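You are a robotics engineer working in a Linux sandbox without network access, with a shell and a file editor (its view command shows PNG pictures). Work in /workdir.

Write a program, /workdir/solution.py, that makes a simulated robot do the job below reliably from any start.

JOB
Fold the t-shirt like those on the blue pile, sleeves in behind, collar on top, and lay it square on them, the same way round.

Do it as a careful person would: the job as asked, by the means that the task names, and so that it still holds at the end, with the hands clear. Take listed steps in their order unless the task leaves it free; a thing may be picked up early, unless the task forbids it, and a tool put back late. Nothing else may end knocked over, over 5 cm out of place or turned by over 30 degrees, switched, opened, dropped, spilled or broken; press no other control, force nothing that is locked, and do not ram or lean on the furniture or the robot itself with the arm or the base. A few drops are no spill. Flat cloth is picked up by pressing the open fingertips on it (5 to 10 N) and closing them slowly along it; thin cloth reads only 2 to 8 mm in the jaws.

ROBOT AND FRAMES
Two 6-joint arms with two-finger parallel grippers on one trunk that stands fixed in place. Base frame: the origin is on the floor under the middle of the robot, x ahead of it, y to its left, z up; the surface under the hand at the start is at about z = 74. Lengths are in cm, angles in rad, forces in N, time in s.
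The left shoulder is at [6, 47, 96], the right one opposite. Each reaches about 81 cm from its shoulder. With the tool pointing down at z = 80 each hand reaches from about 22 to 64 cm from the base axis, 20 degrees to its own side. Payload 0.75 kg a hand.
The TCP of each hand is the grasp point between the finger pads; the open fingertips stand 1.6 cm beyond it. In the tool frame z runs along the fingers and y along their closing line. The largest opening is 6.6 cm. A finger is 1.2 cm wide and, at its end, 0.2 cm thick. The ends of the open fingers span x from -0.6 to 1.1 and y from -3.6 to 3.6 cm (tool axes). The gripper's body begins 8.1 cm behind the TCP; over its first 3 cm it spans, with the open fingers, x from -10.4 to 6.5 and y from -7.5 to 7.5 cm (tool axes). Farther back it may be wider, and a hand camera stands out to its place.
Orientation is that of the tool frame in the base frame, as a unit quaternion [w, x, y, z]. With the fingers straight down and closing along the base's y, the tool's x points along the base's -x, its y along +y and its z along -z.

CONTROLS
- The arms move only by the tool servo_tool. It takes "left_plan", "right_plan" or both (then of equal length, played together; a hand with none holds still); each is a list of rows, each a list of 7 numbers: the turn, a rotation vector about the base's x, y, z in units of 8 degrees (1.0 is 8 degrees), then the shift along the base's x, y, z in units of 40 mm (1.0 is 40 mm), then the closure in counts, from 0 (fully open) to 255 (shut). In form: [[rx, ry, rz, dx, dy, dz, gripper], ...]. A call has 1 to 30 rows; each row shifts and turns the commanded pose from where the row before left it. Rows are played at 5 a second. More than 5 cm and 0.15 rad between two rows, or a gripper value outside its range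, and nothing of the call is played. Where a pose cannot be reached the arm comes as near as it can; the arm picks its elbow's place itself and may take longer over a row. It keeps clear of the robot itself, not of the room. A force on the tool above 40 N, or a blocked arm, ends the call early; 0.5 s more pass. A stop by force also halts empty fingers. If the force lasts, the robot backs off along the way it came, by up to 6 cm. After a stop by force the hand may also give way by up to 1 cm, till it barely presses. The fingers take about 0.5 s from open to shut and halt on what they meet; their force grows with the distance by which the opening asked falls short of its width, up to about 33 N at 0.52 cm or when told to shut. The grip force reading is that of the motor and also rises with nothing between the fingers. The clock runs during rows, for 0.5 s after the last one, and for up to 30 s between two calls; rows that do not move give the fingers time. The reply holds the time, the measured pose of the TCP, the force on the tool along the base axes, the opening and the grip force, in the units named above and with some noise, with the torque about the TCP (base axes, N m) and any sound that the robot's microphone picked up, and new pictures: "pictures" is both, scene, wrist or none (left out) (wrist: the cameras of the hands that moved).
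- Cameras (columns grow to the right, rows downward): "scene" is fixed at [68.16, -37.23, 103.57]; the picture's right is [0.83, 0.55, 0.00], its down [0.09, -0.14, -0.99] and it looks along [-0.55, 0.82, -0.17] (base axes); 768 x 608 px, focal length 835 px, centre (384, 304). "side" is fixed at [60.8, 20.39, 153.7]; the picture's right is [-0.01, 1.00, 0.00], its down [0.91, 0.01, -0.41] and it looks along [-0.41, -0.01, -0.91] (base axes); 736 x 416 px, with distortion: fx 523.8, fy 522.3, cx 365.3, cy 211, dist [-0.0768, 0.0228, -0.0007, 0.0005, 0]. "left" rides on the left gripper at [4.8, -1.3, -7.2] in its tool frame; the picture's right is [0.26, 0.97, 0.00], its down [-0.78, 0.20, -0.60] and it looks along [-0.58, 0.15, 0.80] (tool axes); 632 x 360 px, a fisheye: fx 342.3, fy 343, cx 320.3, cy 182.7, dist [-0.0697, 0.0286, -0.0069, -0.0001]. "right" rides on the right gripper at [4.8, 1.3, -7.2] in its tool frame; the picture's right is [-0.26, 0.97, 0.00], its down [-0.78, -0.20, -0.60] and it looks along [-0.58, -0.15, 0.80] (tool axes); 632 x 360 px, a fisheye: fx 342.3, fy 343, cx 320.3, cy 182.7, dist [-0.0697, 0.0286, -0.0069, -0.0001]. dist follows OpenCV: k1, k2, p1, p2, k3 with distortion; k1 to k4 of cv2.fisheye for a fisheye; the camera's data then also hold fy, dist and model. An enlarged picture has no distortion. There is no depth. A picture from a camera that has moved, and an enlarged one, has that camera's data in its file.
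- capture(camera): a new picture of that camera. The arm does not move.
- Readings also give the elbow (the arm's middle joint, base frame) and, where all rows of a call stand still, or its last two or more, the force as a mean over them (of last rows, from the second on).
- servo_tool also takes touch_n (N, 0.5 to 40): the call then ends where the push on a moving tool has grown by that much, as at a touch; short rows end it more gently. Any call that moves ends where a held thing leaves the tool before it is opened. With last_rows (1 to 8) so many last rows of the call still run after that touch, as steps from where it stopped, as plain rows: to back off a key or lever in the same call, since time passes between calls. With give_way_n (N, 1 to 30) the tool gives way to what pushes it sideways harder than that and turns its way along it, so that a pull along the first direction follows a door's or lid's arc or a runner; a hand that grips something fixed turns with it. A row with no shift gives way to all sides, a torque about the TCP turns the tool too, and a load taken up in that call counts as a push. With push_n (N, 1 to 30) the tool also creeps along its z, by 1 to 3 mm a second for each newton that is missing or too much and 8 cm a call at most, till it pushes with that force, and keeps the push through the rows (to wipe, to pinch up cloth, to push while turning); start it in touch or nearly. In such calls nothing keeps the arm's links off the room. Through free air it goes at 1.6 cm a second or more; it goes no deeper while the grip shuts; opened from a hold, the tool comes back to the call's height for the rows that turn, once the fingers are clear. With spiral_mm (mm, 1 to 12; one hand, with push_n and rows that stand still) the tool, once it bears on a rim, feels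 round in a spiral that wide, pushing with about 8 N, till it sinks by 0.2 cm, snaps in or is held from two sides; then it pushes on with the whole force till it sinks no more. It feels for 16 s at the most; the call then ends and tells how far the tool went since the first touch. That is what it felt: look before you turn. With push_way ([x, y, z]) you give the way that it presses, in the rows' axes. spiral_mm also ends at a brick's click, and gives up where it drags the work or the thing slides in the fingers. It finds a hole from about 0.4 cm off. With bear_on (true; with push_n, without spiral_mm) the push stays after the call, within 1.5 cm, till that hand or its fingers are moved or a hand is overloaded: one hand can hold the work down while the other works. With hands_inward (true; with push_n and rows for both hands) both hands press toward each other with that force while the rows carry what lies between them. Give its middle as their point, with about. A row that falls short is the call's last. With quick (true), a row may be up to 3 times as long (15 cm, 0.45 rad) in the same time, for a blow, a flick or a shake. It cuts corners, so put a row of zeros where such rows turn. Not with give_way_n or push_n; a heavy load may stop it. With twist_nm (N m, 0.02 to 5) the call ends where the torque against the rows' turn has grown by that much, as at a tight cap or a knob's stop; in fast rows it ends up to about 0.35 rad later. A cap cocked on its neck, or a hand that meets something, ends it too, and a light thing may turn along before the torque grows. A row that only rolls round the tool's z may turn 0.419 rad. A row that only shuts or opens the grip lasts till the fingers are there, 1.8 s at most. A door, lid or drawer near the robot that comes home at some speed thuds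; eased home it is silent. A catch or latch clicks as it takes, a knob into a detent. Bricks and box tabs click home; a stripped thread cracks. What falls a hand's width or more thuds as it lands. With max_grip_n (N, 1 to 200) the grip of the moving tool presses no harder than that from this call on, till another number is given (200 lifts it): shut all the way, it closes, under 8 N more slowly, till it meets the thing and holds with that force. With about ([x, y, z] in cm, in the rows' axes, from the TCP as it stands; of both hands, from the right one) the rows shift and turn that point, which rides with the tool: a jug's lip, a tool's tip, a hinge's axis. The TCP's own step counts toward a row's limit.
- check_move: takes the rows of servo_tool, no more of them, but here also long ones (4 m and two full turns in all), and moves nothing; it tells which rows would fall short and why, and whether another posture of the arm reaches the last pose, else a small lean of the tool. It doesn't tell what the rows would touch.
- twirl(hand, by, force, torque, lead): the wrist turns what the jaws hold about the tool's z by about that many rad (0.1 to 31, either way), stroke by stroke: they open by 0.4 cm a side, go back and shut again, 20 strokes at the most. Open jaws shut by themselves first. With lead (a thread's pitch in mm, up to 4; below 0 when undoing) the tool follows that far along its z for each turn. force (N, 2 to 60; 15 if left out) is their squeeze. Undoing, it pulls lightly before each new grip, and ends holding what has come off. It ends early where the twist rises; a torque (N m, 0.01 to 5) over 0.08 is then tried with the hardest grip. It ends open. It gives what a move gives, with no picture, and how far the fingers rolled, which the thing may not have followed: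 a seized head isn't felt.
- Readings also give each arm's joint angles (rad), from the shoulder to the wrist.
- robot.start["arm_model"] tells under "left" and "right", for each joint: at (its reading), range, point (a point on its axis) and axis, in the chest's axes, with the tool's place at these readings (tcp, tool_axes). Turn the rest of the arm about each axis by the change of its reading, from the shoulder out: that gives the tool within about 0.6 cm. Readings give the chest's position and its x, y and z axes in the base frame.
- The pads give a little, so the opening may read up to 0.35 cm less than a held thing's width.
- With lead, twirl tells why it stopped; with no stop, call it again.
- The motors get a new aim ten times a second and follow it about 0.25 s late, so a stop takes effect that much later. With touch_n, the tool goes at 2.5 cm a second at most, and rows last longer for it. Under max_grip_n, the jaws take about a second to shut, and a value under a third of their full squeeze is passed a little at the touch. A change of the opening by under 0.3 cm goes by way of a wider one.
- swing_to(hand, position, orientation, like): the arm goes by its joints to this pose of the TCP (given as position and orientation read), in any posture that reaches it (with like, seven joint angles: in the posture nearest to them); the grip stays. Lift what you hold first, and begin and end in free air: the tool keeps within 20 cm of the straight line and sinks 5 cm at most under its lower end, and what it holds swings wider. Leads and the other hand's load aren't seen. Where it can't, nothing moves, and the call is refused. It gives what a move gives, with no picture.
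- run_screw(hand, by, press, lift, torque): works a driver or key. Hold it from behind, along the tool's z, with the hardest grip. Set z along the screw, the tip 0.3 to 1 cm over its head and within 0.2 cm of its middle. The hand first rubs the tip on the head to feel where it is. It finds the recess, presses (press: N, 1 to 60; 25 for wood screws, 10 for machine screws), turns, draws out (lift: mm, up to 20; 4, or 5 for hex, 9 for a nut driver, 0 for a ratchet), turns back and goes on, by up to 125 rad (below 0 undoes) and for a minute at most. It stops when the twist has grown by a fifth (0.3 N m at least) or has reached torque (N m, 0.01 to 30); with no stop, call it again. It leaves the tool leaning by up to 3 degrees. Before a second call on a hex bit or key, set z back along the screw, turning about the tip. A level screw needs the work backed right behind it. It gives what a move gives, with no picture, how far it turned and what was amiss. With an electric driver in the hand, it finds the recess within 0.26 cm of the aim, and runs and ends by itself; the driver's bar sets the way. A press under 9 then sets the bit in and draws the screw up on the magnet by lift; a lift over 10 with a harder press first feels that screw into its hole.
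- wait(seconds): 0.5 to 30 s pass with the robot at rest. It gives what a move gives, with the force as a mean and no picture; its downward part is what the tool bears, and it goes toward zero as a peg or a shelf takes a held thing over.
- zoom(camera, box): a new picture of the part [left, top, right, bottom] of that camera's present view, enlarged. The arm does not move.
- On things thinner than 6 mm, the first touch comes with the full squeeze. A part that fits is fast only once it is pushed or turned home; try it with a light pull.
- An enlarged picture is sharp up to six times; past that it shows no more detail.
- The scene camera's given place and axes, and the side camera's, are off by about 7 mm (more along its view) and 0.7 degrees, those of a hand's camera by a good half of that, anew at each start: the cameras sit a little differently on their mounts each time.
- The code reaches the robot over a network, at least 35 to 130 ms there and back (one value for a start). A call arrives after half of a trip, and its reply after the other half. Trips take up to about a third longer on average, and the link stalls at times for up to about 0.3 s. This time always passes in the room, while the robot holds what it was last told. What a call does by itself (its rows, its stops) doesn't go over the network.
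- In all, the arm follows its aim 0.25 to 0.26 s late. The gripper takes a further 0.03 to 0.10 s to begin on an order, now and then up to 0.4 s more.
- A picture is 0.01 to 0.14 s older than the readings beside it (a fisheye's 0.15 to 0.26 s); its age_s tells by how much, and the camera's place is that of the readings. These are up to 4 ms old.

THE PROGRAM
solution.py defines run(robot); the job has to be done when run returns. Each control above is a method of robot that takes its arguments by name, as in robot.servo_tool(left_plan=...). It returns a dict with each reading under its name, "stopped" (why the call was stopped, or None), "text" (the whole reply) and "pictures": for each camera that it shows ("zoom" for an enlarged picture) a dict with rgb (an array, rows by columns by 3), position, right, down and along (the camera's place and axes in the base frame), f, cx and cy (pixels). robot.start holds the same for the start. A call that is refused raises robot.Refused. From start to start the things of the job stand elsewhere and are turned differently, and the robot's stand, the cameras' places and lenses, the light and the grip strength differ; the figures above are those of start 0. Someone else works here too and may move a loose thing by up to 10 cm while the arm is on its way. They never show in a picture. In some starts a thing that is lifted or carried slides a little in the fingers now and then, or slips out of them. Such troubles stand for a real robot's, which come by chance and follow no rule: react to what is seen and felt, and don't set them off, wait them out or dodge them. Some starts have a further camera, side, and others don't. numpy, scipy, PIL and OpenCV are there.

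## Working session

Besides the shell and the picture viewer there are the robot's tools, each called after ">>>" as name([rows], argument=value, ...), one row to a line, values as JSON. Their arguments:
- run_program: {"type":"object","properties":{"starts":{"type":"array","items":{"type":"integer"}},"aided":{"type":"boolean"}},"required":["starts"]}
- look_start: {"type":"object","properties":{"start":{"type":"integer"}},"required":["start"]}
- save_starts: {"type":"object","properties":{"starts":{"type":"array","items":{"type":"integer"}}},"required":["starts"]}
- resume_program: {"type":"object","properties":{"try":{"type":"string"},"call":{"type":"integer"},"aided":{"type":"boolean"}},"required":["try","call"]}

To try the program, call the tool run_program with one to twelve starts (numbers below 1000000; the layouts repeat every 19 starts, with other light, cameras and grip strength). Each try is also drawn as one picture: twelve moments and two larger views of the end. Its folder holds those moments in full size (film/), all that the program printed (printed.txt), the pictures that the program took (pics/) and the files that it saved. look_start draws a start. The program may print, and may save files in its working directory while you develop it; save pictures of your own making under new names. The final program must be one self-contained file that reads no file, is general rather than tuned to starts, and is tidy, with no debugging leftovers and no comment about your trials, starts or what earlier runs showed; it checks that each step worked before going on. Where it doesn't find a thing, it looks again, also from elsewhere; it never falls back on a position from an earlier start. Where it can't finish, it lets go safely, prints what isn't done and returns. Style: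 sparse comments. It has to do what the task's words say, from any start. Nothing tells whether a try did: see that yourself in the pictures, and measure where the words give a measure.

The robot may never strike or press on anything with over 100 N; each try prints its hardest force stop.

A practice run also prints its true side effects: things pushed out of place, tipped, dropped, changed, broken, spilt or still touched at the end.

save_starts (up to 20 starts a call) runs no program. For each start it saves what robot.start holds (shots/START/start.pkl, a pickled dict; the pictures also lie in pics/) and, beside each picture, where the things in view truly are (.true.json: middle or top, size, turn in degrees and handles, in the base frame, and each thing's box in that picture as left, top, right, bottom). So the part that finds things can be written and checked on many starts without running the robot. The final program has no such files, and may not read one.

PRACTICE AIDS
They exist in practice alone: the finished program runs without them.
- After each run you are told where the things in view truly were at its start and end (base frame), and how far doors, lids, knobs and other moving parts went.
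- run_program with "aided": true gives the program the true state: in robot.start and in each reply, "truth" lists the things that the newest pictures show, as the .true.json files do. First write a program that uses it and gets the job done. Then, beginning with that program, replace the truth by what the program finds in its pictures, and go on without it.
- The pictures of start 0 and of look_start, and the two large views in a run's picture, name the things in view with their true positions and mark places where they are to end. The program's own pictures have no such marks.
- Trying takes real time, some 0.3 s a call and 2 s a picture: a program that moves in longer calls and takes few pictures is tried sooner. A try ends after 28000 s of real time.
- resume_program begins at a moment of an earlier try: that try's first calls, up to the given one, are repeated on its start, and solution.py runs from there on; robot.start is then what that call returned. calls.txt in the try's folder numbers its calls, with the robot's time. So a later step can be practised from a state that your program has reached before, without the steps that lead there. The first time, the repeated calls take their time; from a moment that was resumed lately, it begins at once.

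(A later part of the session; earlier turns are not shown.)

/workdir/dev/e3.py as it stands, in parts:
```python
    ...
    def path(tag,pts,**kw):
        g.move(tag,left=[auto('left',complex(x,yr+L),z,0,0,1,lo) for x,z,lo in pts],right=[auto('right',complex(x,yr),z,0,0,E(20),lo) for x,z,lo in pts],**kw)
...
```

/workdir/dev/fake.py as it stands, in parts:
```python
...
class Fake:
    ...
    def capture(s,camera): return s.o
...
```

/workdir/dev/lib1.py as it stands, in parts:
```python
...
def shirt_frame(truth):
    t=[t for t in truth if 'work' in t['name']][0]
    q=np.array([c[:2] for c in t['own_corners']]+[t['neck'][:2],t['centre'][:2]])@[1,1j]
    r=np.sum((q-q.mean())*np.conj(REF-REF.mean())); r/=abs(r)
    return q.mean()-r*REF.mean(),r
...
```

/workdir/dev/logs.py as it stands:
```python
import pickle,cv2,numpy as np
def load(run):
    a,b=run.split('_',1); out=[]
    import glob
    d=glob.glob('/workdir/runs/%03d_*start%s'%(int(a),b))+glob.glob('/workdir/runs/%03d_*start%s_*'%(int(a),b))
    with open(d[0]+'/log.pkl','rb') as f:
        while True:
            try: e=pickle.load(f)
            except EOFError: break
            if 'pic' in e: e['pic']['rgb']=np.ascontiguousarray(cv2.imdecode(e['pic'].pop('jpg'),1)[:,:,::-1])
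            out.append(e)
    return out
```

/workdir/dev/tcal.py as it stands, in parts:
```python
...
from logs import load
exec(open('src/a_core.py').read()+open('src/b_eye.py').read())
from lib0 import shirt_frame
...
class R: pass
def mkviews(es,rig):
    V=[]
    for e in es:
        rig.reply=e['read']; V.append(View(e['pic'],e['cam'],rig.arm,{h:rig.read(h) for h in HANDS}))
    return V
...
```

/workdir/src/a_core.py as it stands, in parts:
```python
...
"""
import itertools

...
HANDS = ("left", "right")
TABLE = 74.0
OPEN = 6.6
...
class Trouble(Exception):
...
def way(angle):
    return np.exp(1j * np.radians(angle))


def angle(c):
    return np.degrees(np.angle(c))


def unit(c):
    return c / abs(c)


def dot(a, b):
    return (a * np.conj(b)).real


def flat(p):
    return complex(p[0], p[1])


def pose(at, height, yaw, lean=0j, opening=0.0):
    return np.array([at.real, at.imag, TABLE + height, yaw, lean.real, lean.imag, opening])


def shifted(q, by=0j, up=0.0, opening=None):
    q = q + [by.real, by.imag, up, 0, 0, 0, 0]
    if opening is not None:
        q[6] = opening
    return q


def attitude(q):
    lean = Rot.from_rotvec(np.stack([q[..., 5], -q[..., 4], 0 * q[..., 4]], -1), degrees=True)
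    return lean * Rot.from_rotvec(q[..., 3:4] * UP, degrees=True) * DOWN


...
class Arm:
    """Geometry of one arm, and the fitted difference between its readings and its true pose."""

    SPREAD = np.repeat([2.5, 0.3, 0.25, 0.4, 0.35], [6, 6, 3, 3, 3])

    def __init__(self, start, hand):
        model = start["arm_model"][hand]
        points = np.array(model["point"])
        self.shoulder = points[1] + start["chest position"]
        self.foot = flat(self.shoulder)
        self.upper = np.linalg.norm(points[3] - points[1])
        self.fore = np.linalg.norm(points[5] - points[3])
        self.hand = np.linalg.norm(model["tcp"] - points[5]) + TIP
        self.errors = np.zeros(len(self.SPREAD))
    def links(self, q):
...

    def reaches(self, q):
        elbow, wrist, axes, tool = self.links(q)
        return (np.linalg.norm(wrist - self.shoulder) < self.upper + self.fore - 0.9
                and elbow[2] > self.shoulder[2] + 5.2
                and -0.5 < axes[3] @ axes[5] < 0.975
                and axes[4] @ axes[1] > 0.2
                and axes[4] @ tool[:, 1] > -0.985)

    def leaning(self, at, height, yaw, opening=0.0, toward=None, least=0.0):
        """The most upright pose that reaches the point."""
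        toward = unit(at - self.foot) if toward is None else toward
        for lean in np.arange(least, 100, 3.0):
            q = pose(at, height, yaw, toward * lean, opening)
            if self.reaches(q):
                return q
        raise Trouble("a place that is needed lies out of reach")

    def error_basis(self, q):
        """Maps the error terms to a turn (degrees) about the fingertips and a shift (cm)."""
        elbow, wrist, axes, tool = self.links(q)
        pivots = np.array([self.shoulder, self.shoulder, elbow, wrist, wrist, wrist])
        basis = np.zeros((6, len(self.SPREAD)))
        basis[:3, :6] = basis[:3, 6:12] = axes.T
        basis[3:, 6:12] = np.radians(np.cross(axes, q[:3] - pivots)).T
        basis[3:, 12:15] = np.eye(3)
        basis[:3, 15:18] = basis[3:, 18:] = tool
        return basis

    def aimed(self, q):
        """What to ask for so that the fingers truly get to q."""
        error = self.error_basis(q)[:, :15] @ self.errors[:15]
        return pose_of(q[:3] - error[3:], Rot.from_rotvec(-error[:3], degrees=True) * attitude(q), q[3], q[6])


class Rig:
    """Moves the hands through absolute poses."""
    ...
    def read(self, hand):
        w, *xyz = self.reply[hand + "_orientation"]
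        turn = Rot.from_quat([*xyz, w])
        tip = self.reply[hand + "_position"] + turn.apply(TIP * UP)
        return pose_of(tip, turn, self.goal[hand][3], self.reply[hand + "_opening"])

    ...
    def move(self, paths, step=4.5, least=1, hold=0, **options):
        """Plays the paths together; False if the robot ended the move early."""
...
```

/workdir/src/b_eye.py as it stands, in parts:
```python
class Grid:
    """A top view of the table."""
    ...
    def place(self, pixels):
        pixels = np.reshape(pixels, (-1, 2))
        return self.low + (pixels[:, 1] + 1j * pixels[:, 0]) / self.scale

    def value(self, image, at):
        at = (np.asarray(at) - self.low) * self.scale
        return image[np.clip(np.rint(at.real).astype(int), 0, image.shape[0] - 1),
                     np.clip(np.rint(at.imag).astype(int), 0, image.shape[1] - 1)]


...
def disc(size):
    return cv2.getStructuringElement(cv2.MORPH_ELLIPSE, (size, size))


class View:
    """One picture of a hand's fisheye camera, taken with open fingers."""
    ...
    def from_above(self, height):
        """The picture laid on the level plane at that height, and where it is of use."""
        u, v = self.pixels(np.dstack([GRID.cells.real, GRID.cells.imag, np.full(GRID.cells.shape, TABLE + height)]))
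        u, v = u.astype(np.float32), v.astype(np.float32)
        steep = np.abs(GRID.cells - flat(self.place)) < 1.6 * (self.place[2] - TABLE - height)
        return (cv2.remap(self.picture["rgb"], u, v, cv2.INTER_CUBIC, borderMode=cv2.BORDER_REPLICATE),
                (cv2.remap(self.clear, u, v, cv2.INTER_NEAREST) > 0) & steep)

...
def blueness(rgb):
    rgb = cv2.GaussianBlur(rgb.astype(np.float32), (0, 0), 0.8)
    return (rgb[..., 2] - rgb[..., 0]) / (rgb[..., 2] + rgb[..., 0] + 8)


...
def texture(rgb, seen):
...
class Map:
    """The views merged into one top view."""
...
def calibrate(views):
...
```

View /workdir/pics/o.png

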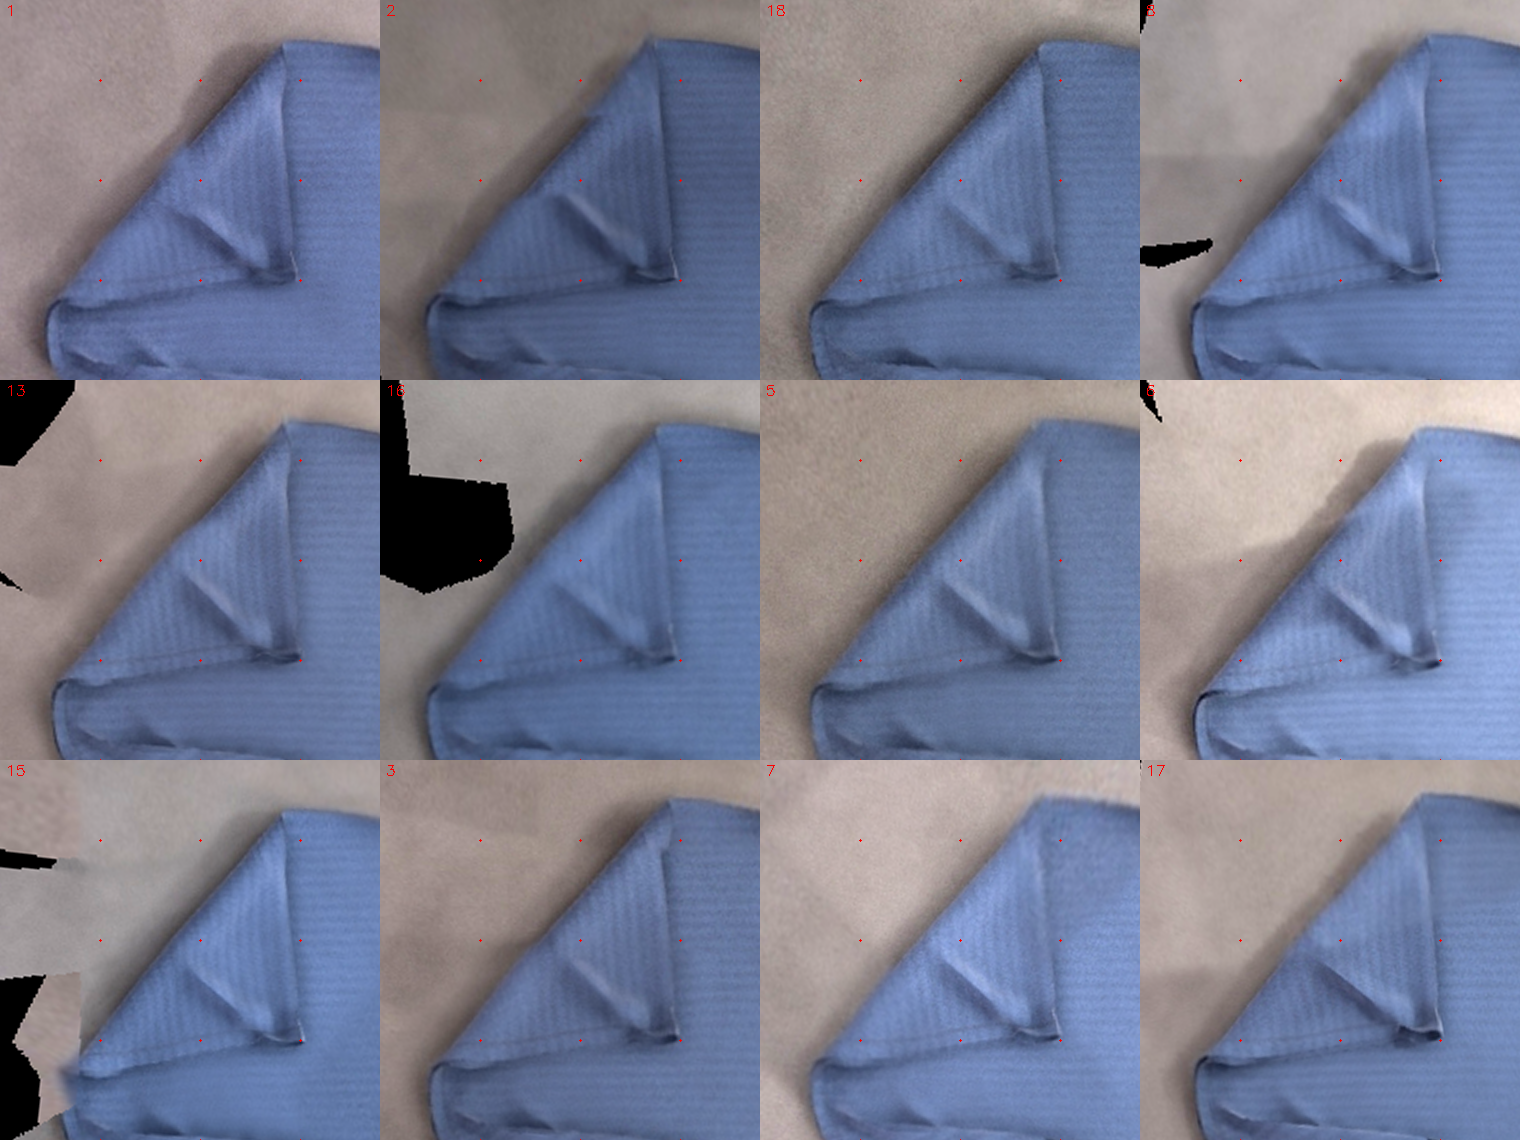

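View /workdir/pics/o2.png

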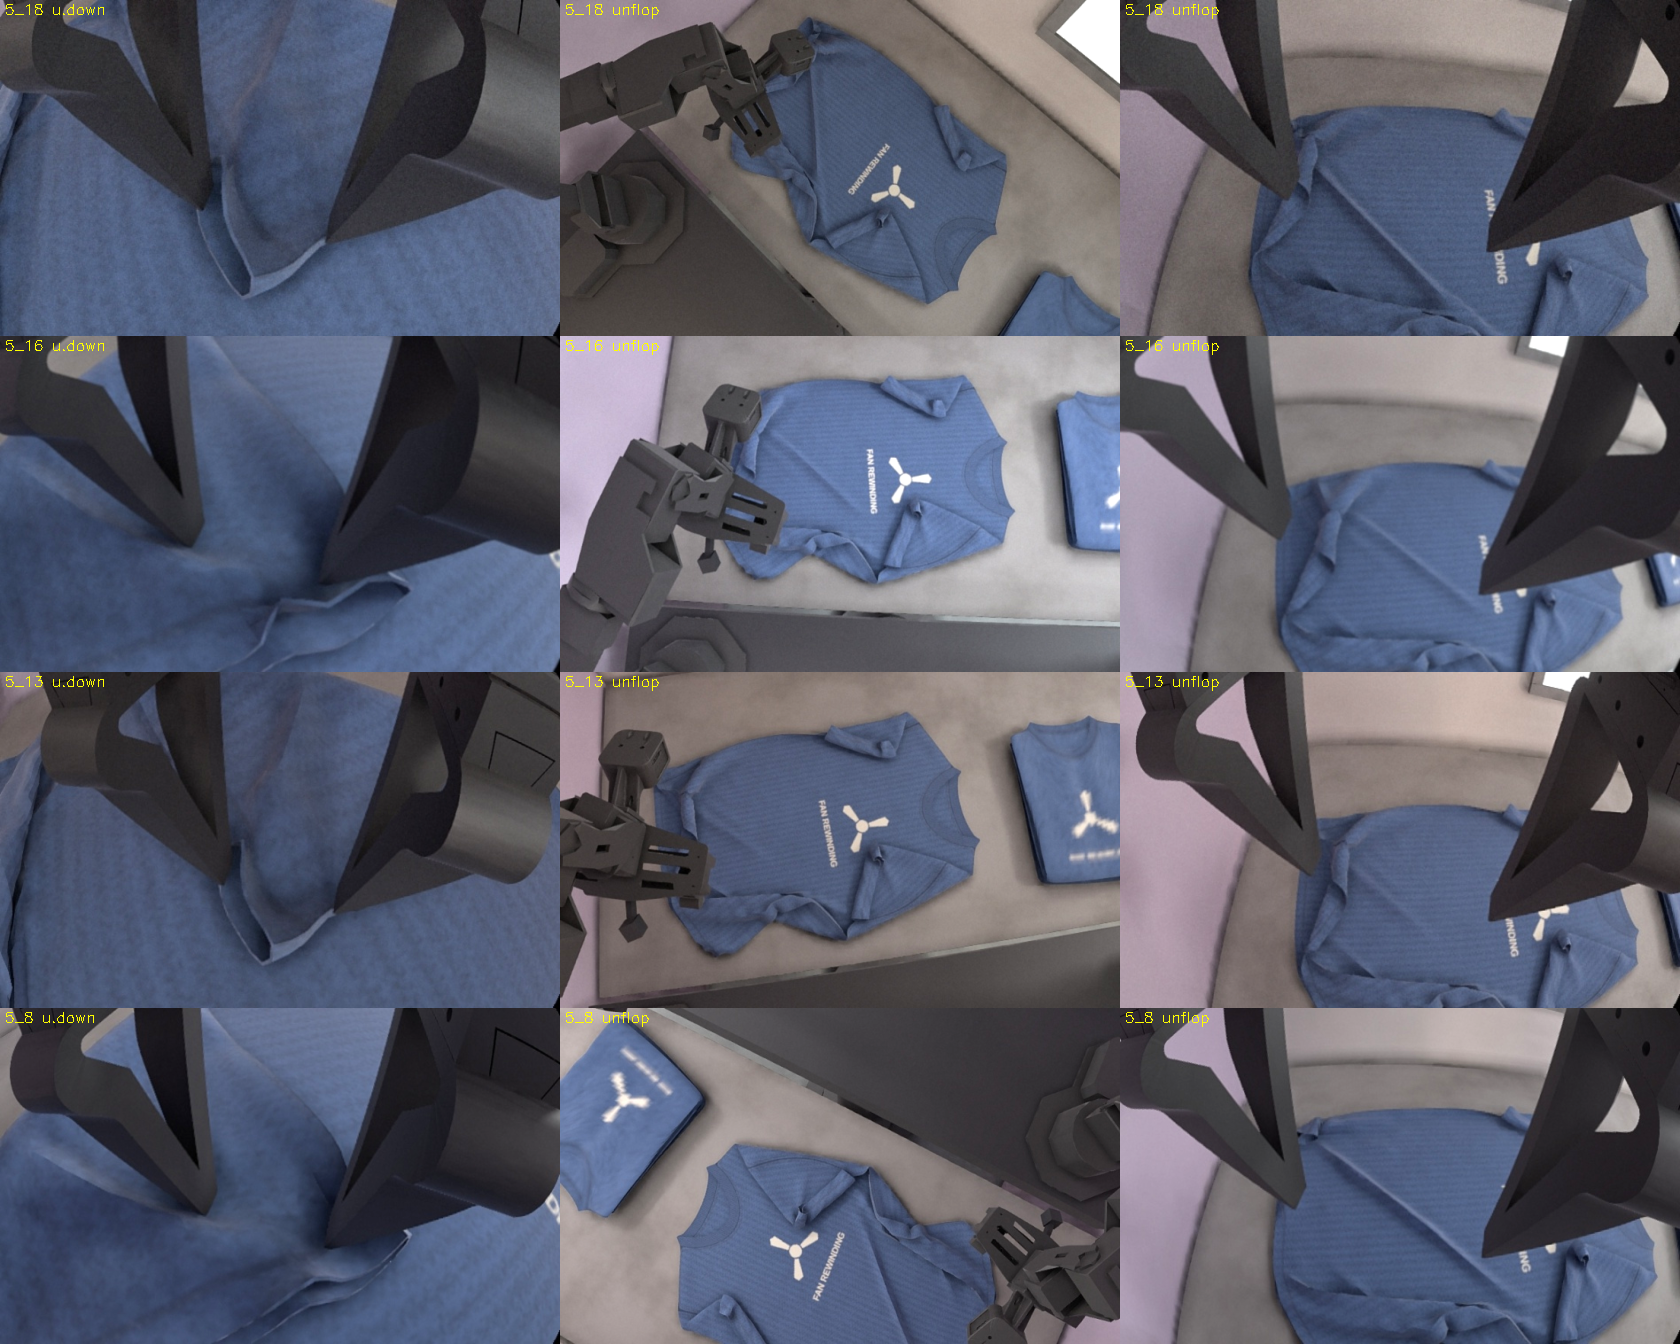

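```bash
cd /workdir; cat > dev/t3.py <<'E'
import sys; sys.path.insert(0,'dev')
exec(open('dev/tcal.py').read().split("if __name__")[0])
GRID=Grid(scale=0.5)
r=R(); r.start=pickle.load(open('shots/0/start.pkl','rb')); rig=Rig(r)
P=r.start['pictures']
def fakepic(h,q):
    sg=1 if h=='left' else -1; T=attitude(q); p=dict(P[h])
    p['position']=q[:3]+T.apply([4.8,-1.3*sg,-8.8]); p['right']=T.apply([.26*sg,.97,0]); p['down']=T.apply([-.78,.2*sg,-.6]); p['along']=T.apply([-.58,.15*sg,.8]); return p
def mk(h,az,dist,ht,roll,lean): return pose(rig.arm[h].foot+dist*way(az),ht,az+roll,lean*way(az),OPEN)
def cover(steps):
    best=np.full(GRID.cells.shape,2.); V=[]
    for st in steps:
        qs={h:mk(h,*s) for h,s in zip(HANDS,st)}
        for h in HANDS:
            if not rig.arm[h].reaches(qs[h]): print('no reach',h,st)
            v=View(fakepic(h,qs[h]),h,rig.arm,qs); _,seen=v.from_above(.5); V.append(v)
            best=np.where(seen,np.minimum(best,abs(GRID.cells-flat(v.place))/(v.place[2]-74)),best)
        print('tips',qs['left'][:3],qs['right'][:3])
    im=cv2.applyColorMap((np.clip(best/1.2,0,1)*255).astype(np.uint8),cv2.COLORMAP_JET)[::-1,::-1]; im=cv2.resize(im,None,fx=10,fy=10,interpolation=cv2.INTER_NEAREST)
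    f=lambda c:(int((66-c.imag)*5),int((90-c.real)*5))
    cv2.rectangle(im,f(17+56j),f(80-22j),(255,255,255)); cv2.rectangle(im,f(22-24j),f(73-67j),(255,255,255))
    for v in V: cv2.circle(im,f(flat(v.place)),4,(255,255,255),-1)
    return im
A=[[(-12,58,42,160,42),(50,62,40,-160,45)],[(-42,62,40,160,45),(22,58,42,-160,42)],[(-30,40,40,160,15),(0,48,42,-160,25)]]
B=[[(-15,50,42,100,20),(50,56,40,-100,28)],[(-42,56,40,100,28),(25,50,42,-100,20)],[(-30,44,40,100,8),(5,44,42,-100,10)]]
C=[[(-14,60,42,150,42),(48,62,40,-150,45)],[(-40,60,40,150,42),(15,58,42,-150,40)],[(-40,32,42,150,5),(40,32,42,-150,5)],[(-15,34,42,150,10),(5,34,42,-150,10)]]
D=[[(-20,20,42,20,0),(60,36,42,-60,0)],[(-20,40,42,20,0),(40,46,40,-40,5)],[(-20,52,40,20,15),(0,40,42,0,0)],[(-50,46,40,50,5),(0,18,42,0,0)]]
ims=[cover(x) for x in(A,B,C,D)]
cv2.imwrite('pics/o.png',np.vstack([np.hstack(ims[:2]),np.hstack(ims[2:])]))
E
python3 dev/t3.py
```

```text
tips [ 62.7  34.9 116. ] [ 45.9   0.5 114. ]
tips [ 52.1   5.5 114. ] [ 59.8 -25.3 116. ]
tips [ 40.7  27.  114. ] [ 54. -47. 116.]
tips [ 54.3  34.1 116. ] [ 42.   -4.1 114. ]
tips [ 47.6   9.5 114. ] [ 51.3 -25.9 116. ]
tips [ 44.1  25.  114. ] [ 49.8 -43.2 116. ]
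tips [ 64.2  32.5 116. ] [ 47.5  -0.9 114. ]
tips [ 52.    8.4 114. ] [ 62. -32. 116.]
tips [ 30.5  26.4 116. ] [ 30.5 -26.4 116. ]
tips [ 38.9  38.2 116. ] [ 39.9 -44.  116. ]
tips [ 24.8  40.2 116. ] [ 24.  -15.8 116. ]
tips [ 43.6  33.3 116. ] [ 41.2 -17.4 114. ]
no reach left [(-20, 52, 40, 20, 15), (0, 40, 42, 0, 0)]
tips [ 54.9  29.2 114. ] [ 46. -47. 116.]
tips [ 35.6  11.8 114. ] [ 24. -47. 116.]
```

View /workdir/pics/o.png

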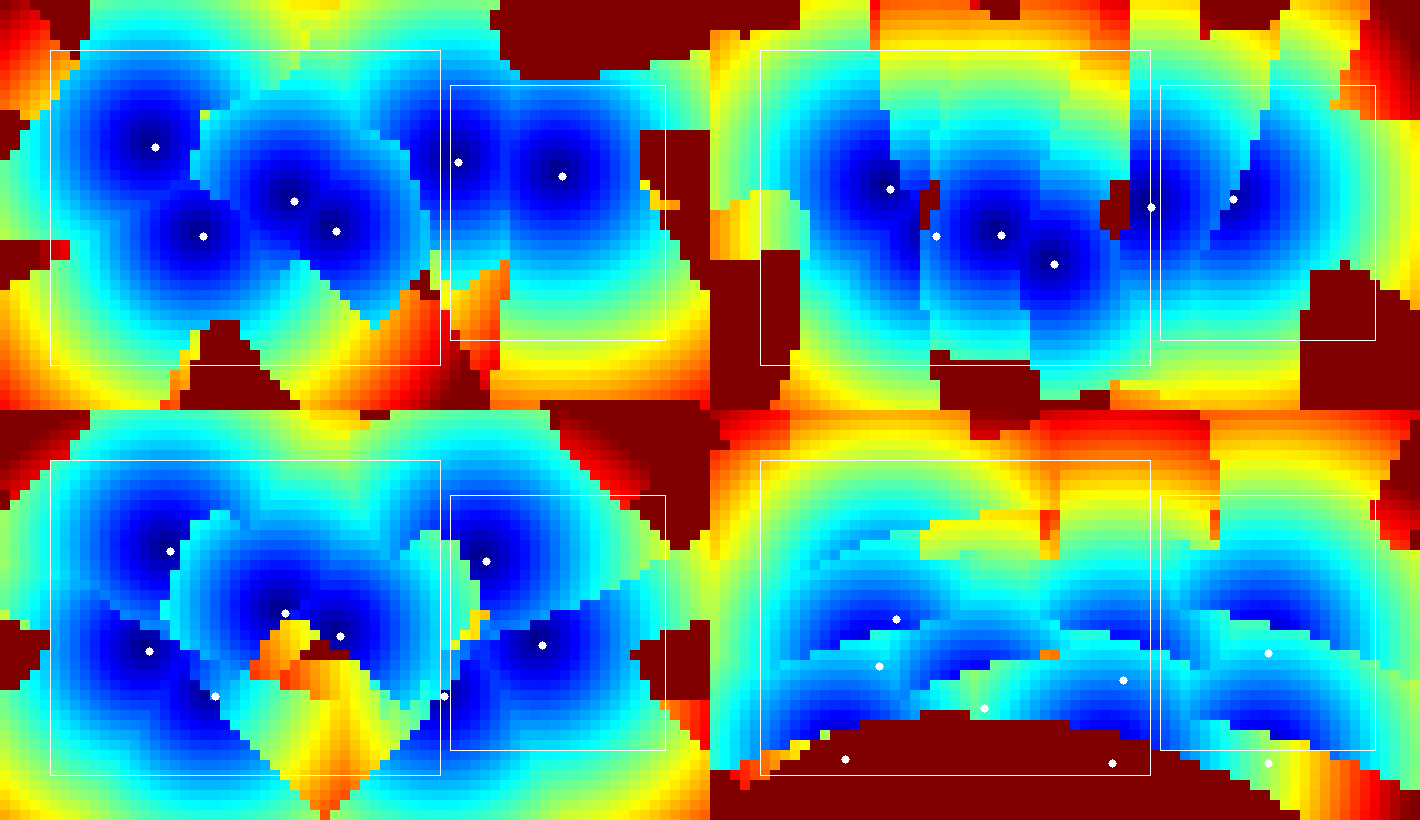

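```bash
cd /workdir; cat > dev/t4.py <<'E'
exec(open('dev/t3.py').read().split("A=[[")[0])
c=GRID.cells; Wt=((c.real>16)&(c.real<80)&(c.imag>-24)&(c.imag<57))*1.+((c.real>22)&(c.real<74)&(c.imag>-68)&(c.imag<=-24))*1.+((c.real>25)&(c.real<68)&(c.imag>-40)&(c.imag<35))*2.
from functools import lru_cache
@lru_cache(None)
def one(st):
    qs={h:mk(h,*s) for h,s in zip(HANDS,st)}
    if not all(rig.arm[h].reaches(shifted(qs[h],0j,1.5)) for h in HANDS) or np.linalg.norm(qs['left'][:3]-qs['right'][:3])<34 or qs['left'][1]>40 or qs['left'][1]-qs['right'][1]<32 or any(abs(s[3])>155 or abs(s[3])<110 or s[2]>44 or s[4]>50 for s in st): return None
    out=[]
    for h in HANDS:
        v=View(fakepic(h,qs[h]),h,rig.arm,qs); _,seen=v.from_above(.5); seen=cv2.erode(seen.astype(np.uint8),disc(3))
        out.append(np.where(seen,abs(GRID.cells-flat(v.place))/(v.place[2]-74),3))
    return out
def cost(S):
    o=[one(tuple(map(tuple,st))) for st in S]
    if any(x is None for x in o): return 99
    a=np.sort(sum(o,[]),0); return ((a[0]**2+.3*np.minimum(a[1],1.7)**2)*Wt).sum()/Wt.sum()
S=np.array([[(-15,58,40,150,40),(45,60,40,-150,45)],[(-40,58,40,150,40),(15,56,40,-150,40)],[(-40,32,40,150,5),(40,32,40,-150,5)],[(-15,34,40,150,10),(5,34,40,-150,10)]])
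rng=np.random.default_rng(0); b=cost(S); t=time.time()
while time.time()-t<60:
    T=S.copy(); i,j=rng.integers(4),rng.integers(2); T[i,j]+=np.rint(rng.normal(0,1.2,5)).astype(int)*[5,2,2,5,5]; k=cost(T)
    if k<b+.002*rng.random()*(1-(time.time()-t)/60): S,b=T,k
print(b,S.tolist()); cv2.imwrite('pics/o.png',cover(S))
E
python3 dev/t4.py
```

```text
0.14694599640348885 [[[-10, 52, 44, 140, 30], [25, 58, 44, -150, 40]], [[-30, 58, 44, 140, 40], [-5, 46, 44, -155, 30]], [[-35, 28, 44, 155, 25], [45, 48, 44, -150, 25]], [[-45, 48, 44, 155, 25], [25, 32, 44, -150, 20]]]
tips [ 57.2  38.  118. ] [ 58.6 -22.5 118. ]
tips [ 56.2  18.  118. ] [ 51.8 -51.  118. ]
tips [ 28.9  30.9 118. ] [ 40.  -13.1 118. ]
tips [ 40.   13.1 118. ] [ 35.  -33.5 118. ]
```

View /workdir/pics/o.png

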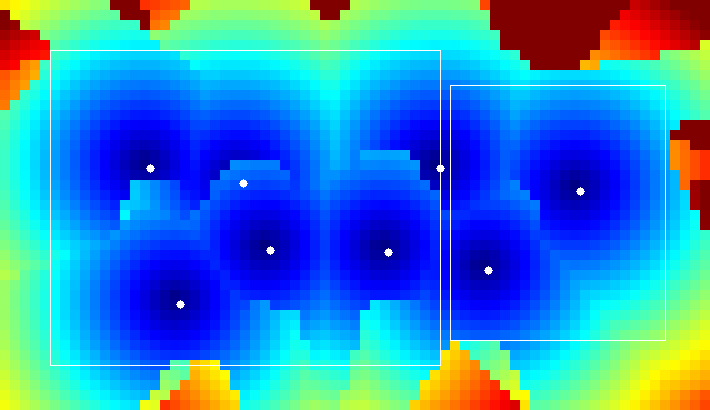

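```bash
cd /workdir; python3 - <<'E'
s=open('src/a_core.py').read()
a=s.index("    def reaches(self, q):"); b=s.index("    def error_basis")
s=s[:a]+'''    def reaches(self, q):
        elbow, wrist, axes, tool = self.links(q)
        return (np.linalg.norm(wrist - self.shoulder) < self.upper + self.fore - 0.9
                and elbow[2] > self.shoulder[2] + 5.2
                and -0.5 < axes[3] @ axes[5] < 0.975
                and axes[4] @ axes[1] > 0.2
                and axes[4] @ tool[:, 1] > -0.985
                and q[2] + (self.BODY @ tool[2]).min() > TABLE + 1)

    def leaning(self, at, height, yaw, opening=0.0, toward=None, least=0.0, most=100.0):
        """The most upright command that brings the fingertips to the point."""
        toward = unit(at - self.foot) if toward is None else toward
        for lean in np.arange(least, most, 3.0):
            q = pose(at, height, yaw, toward * lean, opening)
            if self.reaches(q) and self.reaches(self.aimed(q)):
                return self.aimed(q)
        raise Trouble("a place that is needed lies out of reach")

    def level(self, at, height, yaw, opening):
        """Like leaning, with both fingertips at one height and room to press; the yaw yields as far as it must."""
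        for most in (32, 47):
            for turn in np.linspace(yaw, angle(at - self.foot), 12):
                with contextlib.suppress(Trouble):
                    toward = way(turn) * np.sign(dot(way(turn), at - self.foot))
                    return shifted(self.leaning(at, height - 1.5, turn, opening, toward, most=most), up=1.5)
        raise Trouble("a place that is needed lies out of reach")

'''+s[b:]
s=s.replace('''[6, 6, 3, 3, 3])
''','''[6, 6, 3, 3, 3])
    BODY = np.array([(-10.4, 0, -9.7), (6.5, 0, -9.7), (0, 7.5, -9.7), (0, -7.5, -9.7)])
''').replace("import itertools","import contextlib\nimport itertools")
open('src/a_core.py','w').write(s)
E
cat > src/c_shape.py <<'E'


class Garment:
    """A blue patch with a print. Its own coordinates run toward the collar (real) and to the left of that (imaginary)."""

    def __init__(self, top, blob):
        self.top, self.cells = top, GRID.cells[blob]
        inner = cv2.erode(blob.astype(np.uint8), disc(11)) > 0
        tint, light = blueness(top.rgb), top.rgb[..., 0]
        ink = inner & (tint < 0.6 * np.median(tint[inner])) & (light > 1.35 * np.median(light[inner]))
        labels = ndimage.label(cv2.dilate(ink.astype(np.uint8), disc(5)))[0] * ink
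        if labels.max() < 2:
            raise Trouble("the print of a shirt is not to be seen")
        emblem = labels == np.bincount(labels[ink]).argmax()
        self.emblem = self.origin = GRID.cells[emblem].mean()
        words = GRID.cells[ink & ~emblem & (np.abs(GRID.cells - self.emblem) < 14)]
        if len(words) < 25:
            raise Trouble("the print of a shirt is not to be seen")
        self.up = 1j * np.sqrt(unit(((words - words.mean()) ** 2).sum()))
        self.up *= np.sign(dot(self.up, self.emblem - words.mean()))

    def at(self, own):
        return self.origin + own * self.up

    def own(self, at):
        return (at - self.origin) / self.up

    def rim(self, start, toward):
        """The last cloth on a line, in own coordinates."""
        p = (self.own(self.cells) - start) / toward
        return start + toward * p.real[np.abs(p.imag) < 0.4].max(initial=-99)

    def extent(self, toward):
        return np.quantile(dot(self.own(self.cells), toward), 0.9995)

    def sides(self):
        stations = np.linspace(-self.extent(-1) + 4, self.extent(1) - 8, 15)
        return np.array([[self.rim(a, side) for a in stations] for side in (1j, -1j)])

    def squared(self):
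        """Takes the axes from the two side edges and the origin from the middle."""
        middle = self.sides().mean(0)
        self.up *= way(np.median(angle(middle[7:] - middle[:-7])))
        left, right = np.median(self.sides().imag, axis=1)
        self.length, self.width = self.extent(1) + self.extent(-1), left - right
        self.origin = self.at(complex(self.extent(1) - self.length / 2, (left + right) / 2))
        return self

    def turned_corner(self, side):
        """Where a hem corner lies that is turned over, the way along its hem, and where it belongs."""
        hem = -self.extent(-1)
        home = hem + side * max(dot(self.rim(share * hem, side), side) for share in (0.25, 0.35))
        slants = -way(np.arange(25, 66) * -side.imag)
        gaps = [dot(home, slant) - self.extent(slant) for slant in slants]
        gap, slant = max(gaps), slants[np.argmax(gaps)]
        if gap < 7:
            return None
        corner, root = self.at(home - 2 * gap * slant), self.at(home - side * gap / dot(side, slant))
        shade = texture(self.top.rgb, self.top.seen)[..., 0]
        slack = 1j * unit(root - corner) * np.arange(-4, 4, 0.2)
        lines = np.array([np.linspace(corner + a, root + b, 80) for a in slack for b in slack])
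        line = lines[GRID.value(shade, lines[:, 8:-8]).mean(1).argmin()]
        return line[0], unit(line[-1] - line[0]), self.at(home)


class Eye:
    """Looks at the table with the hand cameras. A stand is (bearing, distance, height, roll, lean) from the shoulder."""

    TOUR = [((-38, 42, 30, 0, 0), (45, 42, 30, 0, 0)),
            ((-22, 52, 26, -75, 10), (32, 52, 26, 75, 10)),
            ((-20, 58, 32, -150, 30), (42, 58, 32, 150, 30)),
            ((-42, 50, 28, 75, 10), (52, 40, 28, -60, 15))]
    SURVEY = [((-45, 48, 44, 150, 25), (25, 32, 44, -150, 20)),
              ((-35, 28, 44, 150, 25), (45, 48, 44, -150, 25)),
              ((-10, 52, 44, 140, 30), (25, 58, 44, -150, 40)),
              ((-30, 58, 44, 140, 40), (-5, 46, 44, -150, 30))]

    def __init__(self, rig):
        self.rig = rig
        self.views = []

    def stand(self, hand, bearing, distance, height, roll, lean):
        return pose(self.rig.arm[hand].foot + distance * way(bearing), height, bearing + roll, lean * way(bearing), OPEN)

    def visit(self, stands, hands):
        views = []
        for pair in stands:
            self.rig.move({h: self.stand(h, *stand) for h, stand in zip(HANDS, pair) if h in hands}, step=8, hold=2)
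            poses = {h: self.rig.read(h) for h in HANDS}
            views += [View(self.rig.robot.capture(camera=h)["pictures"][h], h, self.rig.arm, poses) for h in hands]
        return views

    def learn(self):
        for _ in range(2):
            close = self.visit(self.TOUR, HANDS)
            self.views = self.visit(self.SURVEY, HANDS)
            if calibrate(close + self.views) > 60:
                return
        raise Trouble("no shirt is to be seen")

    def survey(self, hands=HANDS):
        self.views = self.visit(self.SURVEY, hands)

    def garment(self, near=None, low=0.5, high=0.5):
        """The patch nearest to a place, or the largest, whose edge rises from low to high."""
        top = Map(self.views, high)
        blobs = top.blobs()
        if not blobs:
            raise Trouble("no shirt is to be seen")
        blob = blobs[0] if near is None else min(blobs, key=lambda b: abs(GRID.cells[b].mean() - near))
        if high > low:
            blob = blob & ndimage.binary_fill_holes(Map(self.views, low).blue)
        return Garment(top, blob)
E
cat > dev/t5.py <<'E'
import sys; sys.path.insert(0,'dev')
exec(open('dev/tcal.py').read().split("if __name__")[0]); exec(open('src/c_shape.py').read())
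for s in [1, 2, 18, 8, 13, 16, 5, 6, 15, 3, 7, 17]:
    r=R(); r.start=pickle.load(open(f'shots/{s}/start.pkl','rb')); rig=Rig(r)
    o,d=shirt_frame(json.load(open(f'shots/{s}/pics/000_side.true.json'))['things'])
    L=load(f'5_{s}')
    V=mkviews([e for e in L if e['tag'] in('tour0','tour2','tour4','tour6','tour10','home') and e['cam']!='side'],rig)
    calibrate(V); eye=Eye(rig); eye.views=V; g=eye.garment(); f=lambda c:np.round((c-o)/d,1)
    c,e,h=g.turned_corner(1j)
    print(s,f(g.emblem),'ang %.1f'%angle(g.up*1j/d),'corner',f(c),'%.0f'%angle(e/d),f(h),'sh',f(g.at(g.rim(14j,1))),'len %.1f %.1f'%(g.extent(1),g.extent(-1)), g.turned_corner(-1j) is None)
    P=[t for e in L for t in e['truth'] if 'folded' in t['name']][0]; pc=flat(P['centre'])
    try:
        p=eye.garment(pc,.7,3.5).squared(); print('    pile',np.round(pc,1),P['yaw']+90,np.round((p.origin-pc)/p.up,1),'%.1f'%(angle(p.up)-P['yaw']-90),'%.1f %.1f'%(p.length,p.width),np.round(p.own(p.emblem),1),'maxy %.1f'%p.cells.imag.max())
    except Trouble as t: print(t)
print([t for e in L for t in e['truth'] if 'folded' in t['name']][:2])
E
python3 dev/t5.py
```

```text
1 (0.1+22.3j) ang 0.3 corner (0.5+39.7j) 99 (23.8+65.4j) sh (14.2+1.5j) len 23.5 43.0 False
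    pile (52.5-41.9j) -11.0 (-1.1+0.3j) 0.2 33.5 26.6 (-5-0.1j) maxy -25.6
2 (0.2+22.5j) ang -0.2 corner (0.5+39.3j) 98 (24.1+65.2j) sh (14.1+1.6j) len 23.3 42.8 False
the print of a shirt is not to be seen
18 (0.4+22.1j) ang 0.1 corner (1.4+39.3j) 101 (23.7+64.8j) sh (14.4+1.2j) len 23.6 42.7 True
    pile (43.3-40.7j) 2.0 (-0.6-0.5j) -0.5 34.6 26.9 (-4.7+0j) maxy -27.0
8 (0.4+22.1j) ang 0.0 corner (0.9+37.9j) 99 (24.6+64.8j) sh (14.4+1.4j) len 23.6 42.7 True
    pile (44.1-43j) -14.0 (-0.5-0j) -0.2 34.4 26.8 (-5-0.1j) maxy -26.2
13 (-0.1+22.2j) ang -0.7 corner (0.9+39.2j) 99 (23.9+64.2j) sh (13.6+1.4j) len 23.5 42.2 False
the print of a shirt is not to be seen
16 (0.1+22.4j) ang -0.0 corner (0.8+40.4j) 100 (23.5+65.2j) sh (14.1+1.8j) len 23.5 42.8 False
    pile (51.6-43.5j) 4.0 (-1.5+0.3j) 0.2 34.1 26.6 (-4.5+0.1j) maxy -29.0
5 (0.1+22.2j) ang -0.2 corner (0.7+38.5j) 99 (23.9+64.5j) sh (14+1.3j) len 23.6 42.4 True
the print of a shirt is not to be seen
6 (-0.4+22.2j) ang 0.4 corner (0.2+38.2j) 100 (22.8+64.6j) sh (13.8+1.6j) len 23.3 42.2 True
    pile (53.3-45.5j) -6.0 (-1.2+0.3j) -0.4 34.6 26.1 (-5.1+0j) maxy -30.4
15 (-0.2+21.6j) ang 0.8 corner (0.5+38.3j) 101 (22.6+64.1j) sh (14.1+1.4j) len 23.1 42.2 True
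    pile (41.7-46.9j) 6.0 (-0.6-0.6j) -2.0 34.5 26.9 (-5.2-0.1j) maxy -33.0
3 (-0.1+22.2j) ang -0.0 corner (0.6+39j) 99 (23.9+64.8j) sh (13.9+1.4j) len 23.3 42.6 True
the print of a shirt is not to be seen
7 (0.2+22.4j) ang 0.2 corner (0.6+38.5j) 98 (24.2+64.8j) sh (14.3+1.8j) len 23.5 42.3 False
    pile (49-45.6j) -12.0 (-1.7+0.5j) 0.4 32.6 26.4 (-4.3+0j) maxy -29.0
17 (0.2+22j) ang -0.7 corner (1.2+38.1j) 99 (24.6+64j) sh (13.9+1.1j) len 23.4 42.3 True
the print of a shirt is not to be seen
[{'name': 'folded blue t-shirt', 'centre': [43.5, -45.7, 76.9], 'size': [28.6, 37.2, 2.0], 'yaw': -77.0, 'tilt': 0, 'foot_top_z': [76.0, 77.9]}, {'name': 'folded blue t-shirt', 'centre': [43.5, -45.7, 76.9], 'size': [28.6, 37.2, 2.0], 'yaw': -77.0, 'tilt': 0, 'foot_top_z': [76.0, 77.9]}]
```

```bash
cd /workdir; cat > dev/t6.py <<'E'
import sys; sys.path.insert(0,'dev')
exec(open('dev/tcal.py').read().split("if __name__")[0]); exec(open('src/c_shape.py').read())
rows=[]
for s in [16,6,7]:
    r=R(); r.start=pickle.load(open(f'shots/{s}/start.pkl','rb')); rig=Rig(r)
    L=load(f'5_{s}')
    V=mkviews([e for e in L if e['tag'][:4] in('tour','home') and e['cam']!='side'][::1],rig)
    calibrate(V)
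    P=[t for e in L for t in e['truth'] if 'folded' in t['name']][0]; pc=flat(P['centre']); d=way(P['yaw']+90); ims=[]
    print({(t['name'],tuple(t['centre']),tuple(t['size']),t['yaw']) for e in L for t in e['truth'] if 'folded' in t['name']})
    for h in(.5,2,3.5):
        m=Map(V,h)
        uu,vv=np.meshgrid(np.arange(24,-24,-.1),np.arange(22,-22,-.1),indexing='ij'); c=(pc+d*(uu+1j*vv)-GRID.low)*5
        im=cv2.remap(m.rgb.astype(np.float32),c.imag.astype(np.float32),c.real.astype(np.float32),cv2.INTER_CUBIC)
        im=np.ascontiguousarray(np.clip(im[...,::-1]*1.3,0,255).astype(np.uint8)); cv2.rectangle(im,(220-143,240-186),(220+143,240+186),(0,0,255)); ims.append(im)
    rows.append(np.hstack(ims))
cv2.imwrite('pics/o.png',np.vstack(rows))
E
python3 dev/t6.py; python3 -c "
import json
print(json.load(open('/workdir/shots/1/pics/000_side.true.json')))"
```

```text
{('folded blue t-shirt', (51.6, -43.5, 76.9), (28.6, 37.2, 2.0), -86.0), ('folded blue t-shirt', (52.1, -44.0, 74.9), (28.6, 37.2, 2.0), -89.0)}
{('folded blue t-shirt', (53.7, -46.8, 74.9), (28.6, 37.2, 2.0), -99.0), ('folded blue t-shirt', (53.3, -45.5, 76.9), (28.6, 37.2, 2.0), -96.0)}
{('folded blue t-shirt', (49.2, -46.2, 74.9), (28.6, 37.2, 2.0), -105.0), ('folded blue t-shirt', (49.0, -45.6, 76.9), (28.6, 37.2, 2.0), -102.0)}
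{'time_s': 0.0, 'things': [{'name': 'blue work t-shirt', 'centre': [51.6, 13.2, 74.7], 'corners': [[73.5, -11.3, 74.6], [73.6, 26.2, 76.9], [32.1, 41.1, 75.5], [37.0, -15.1, 75.3]], 'top_z': 77.8, 'own_corners': [[51.1, 23.9, 76.7], [31.9, 39.3, 74.2], [46.3, 3.5, 77.1], [66.1, -4.6, 76.2]], 'lies_open': 0.67, 'neck': [51.7, -16.8, 74.2], 'box': [120, 152, 551, 427]}]}
```

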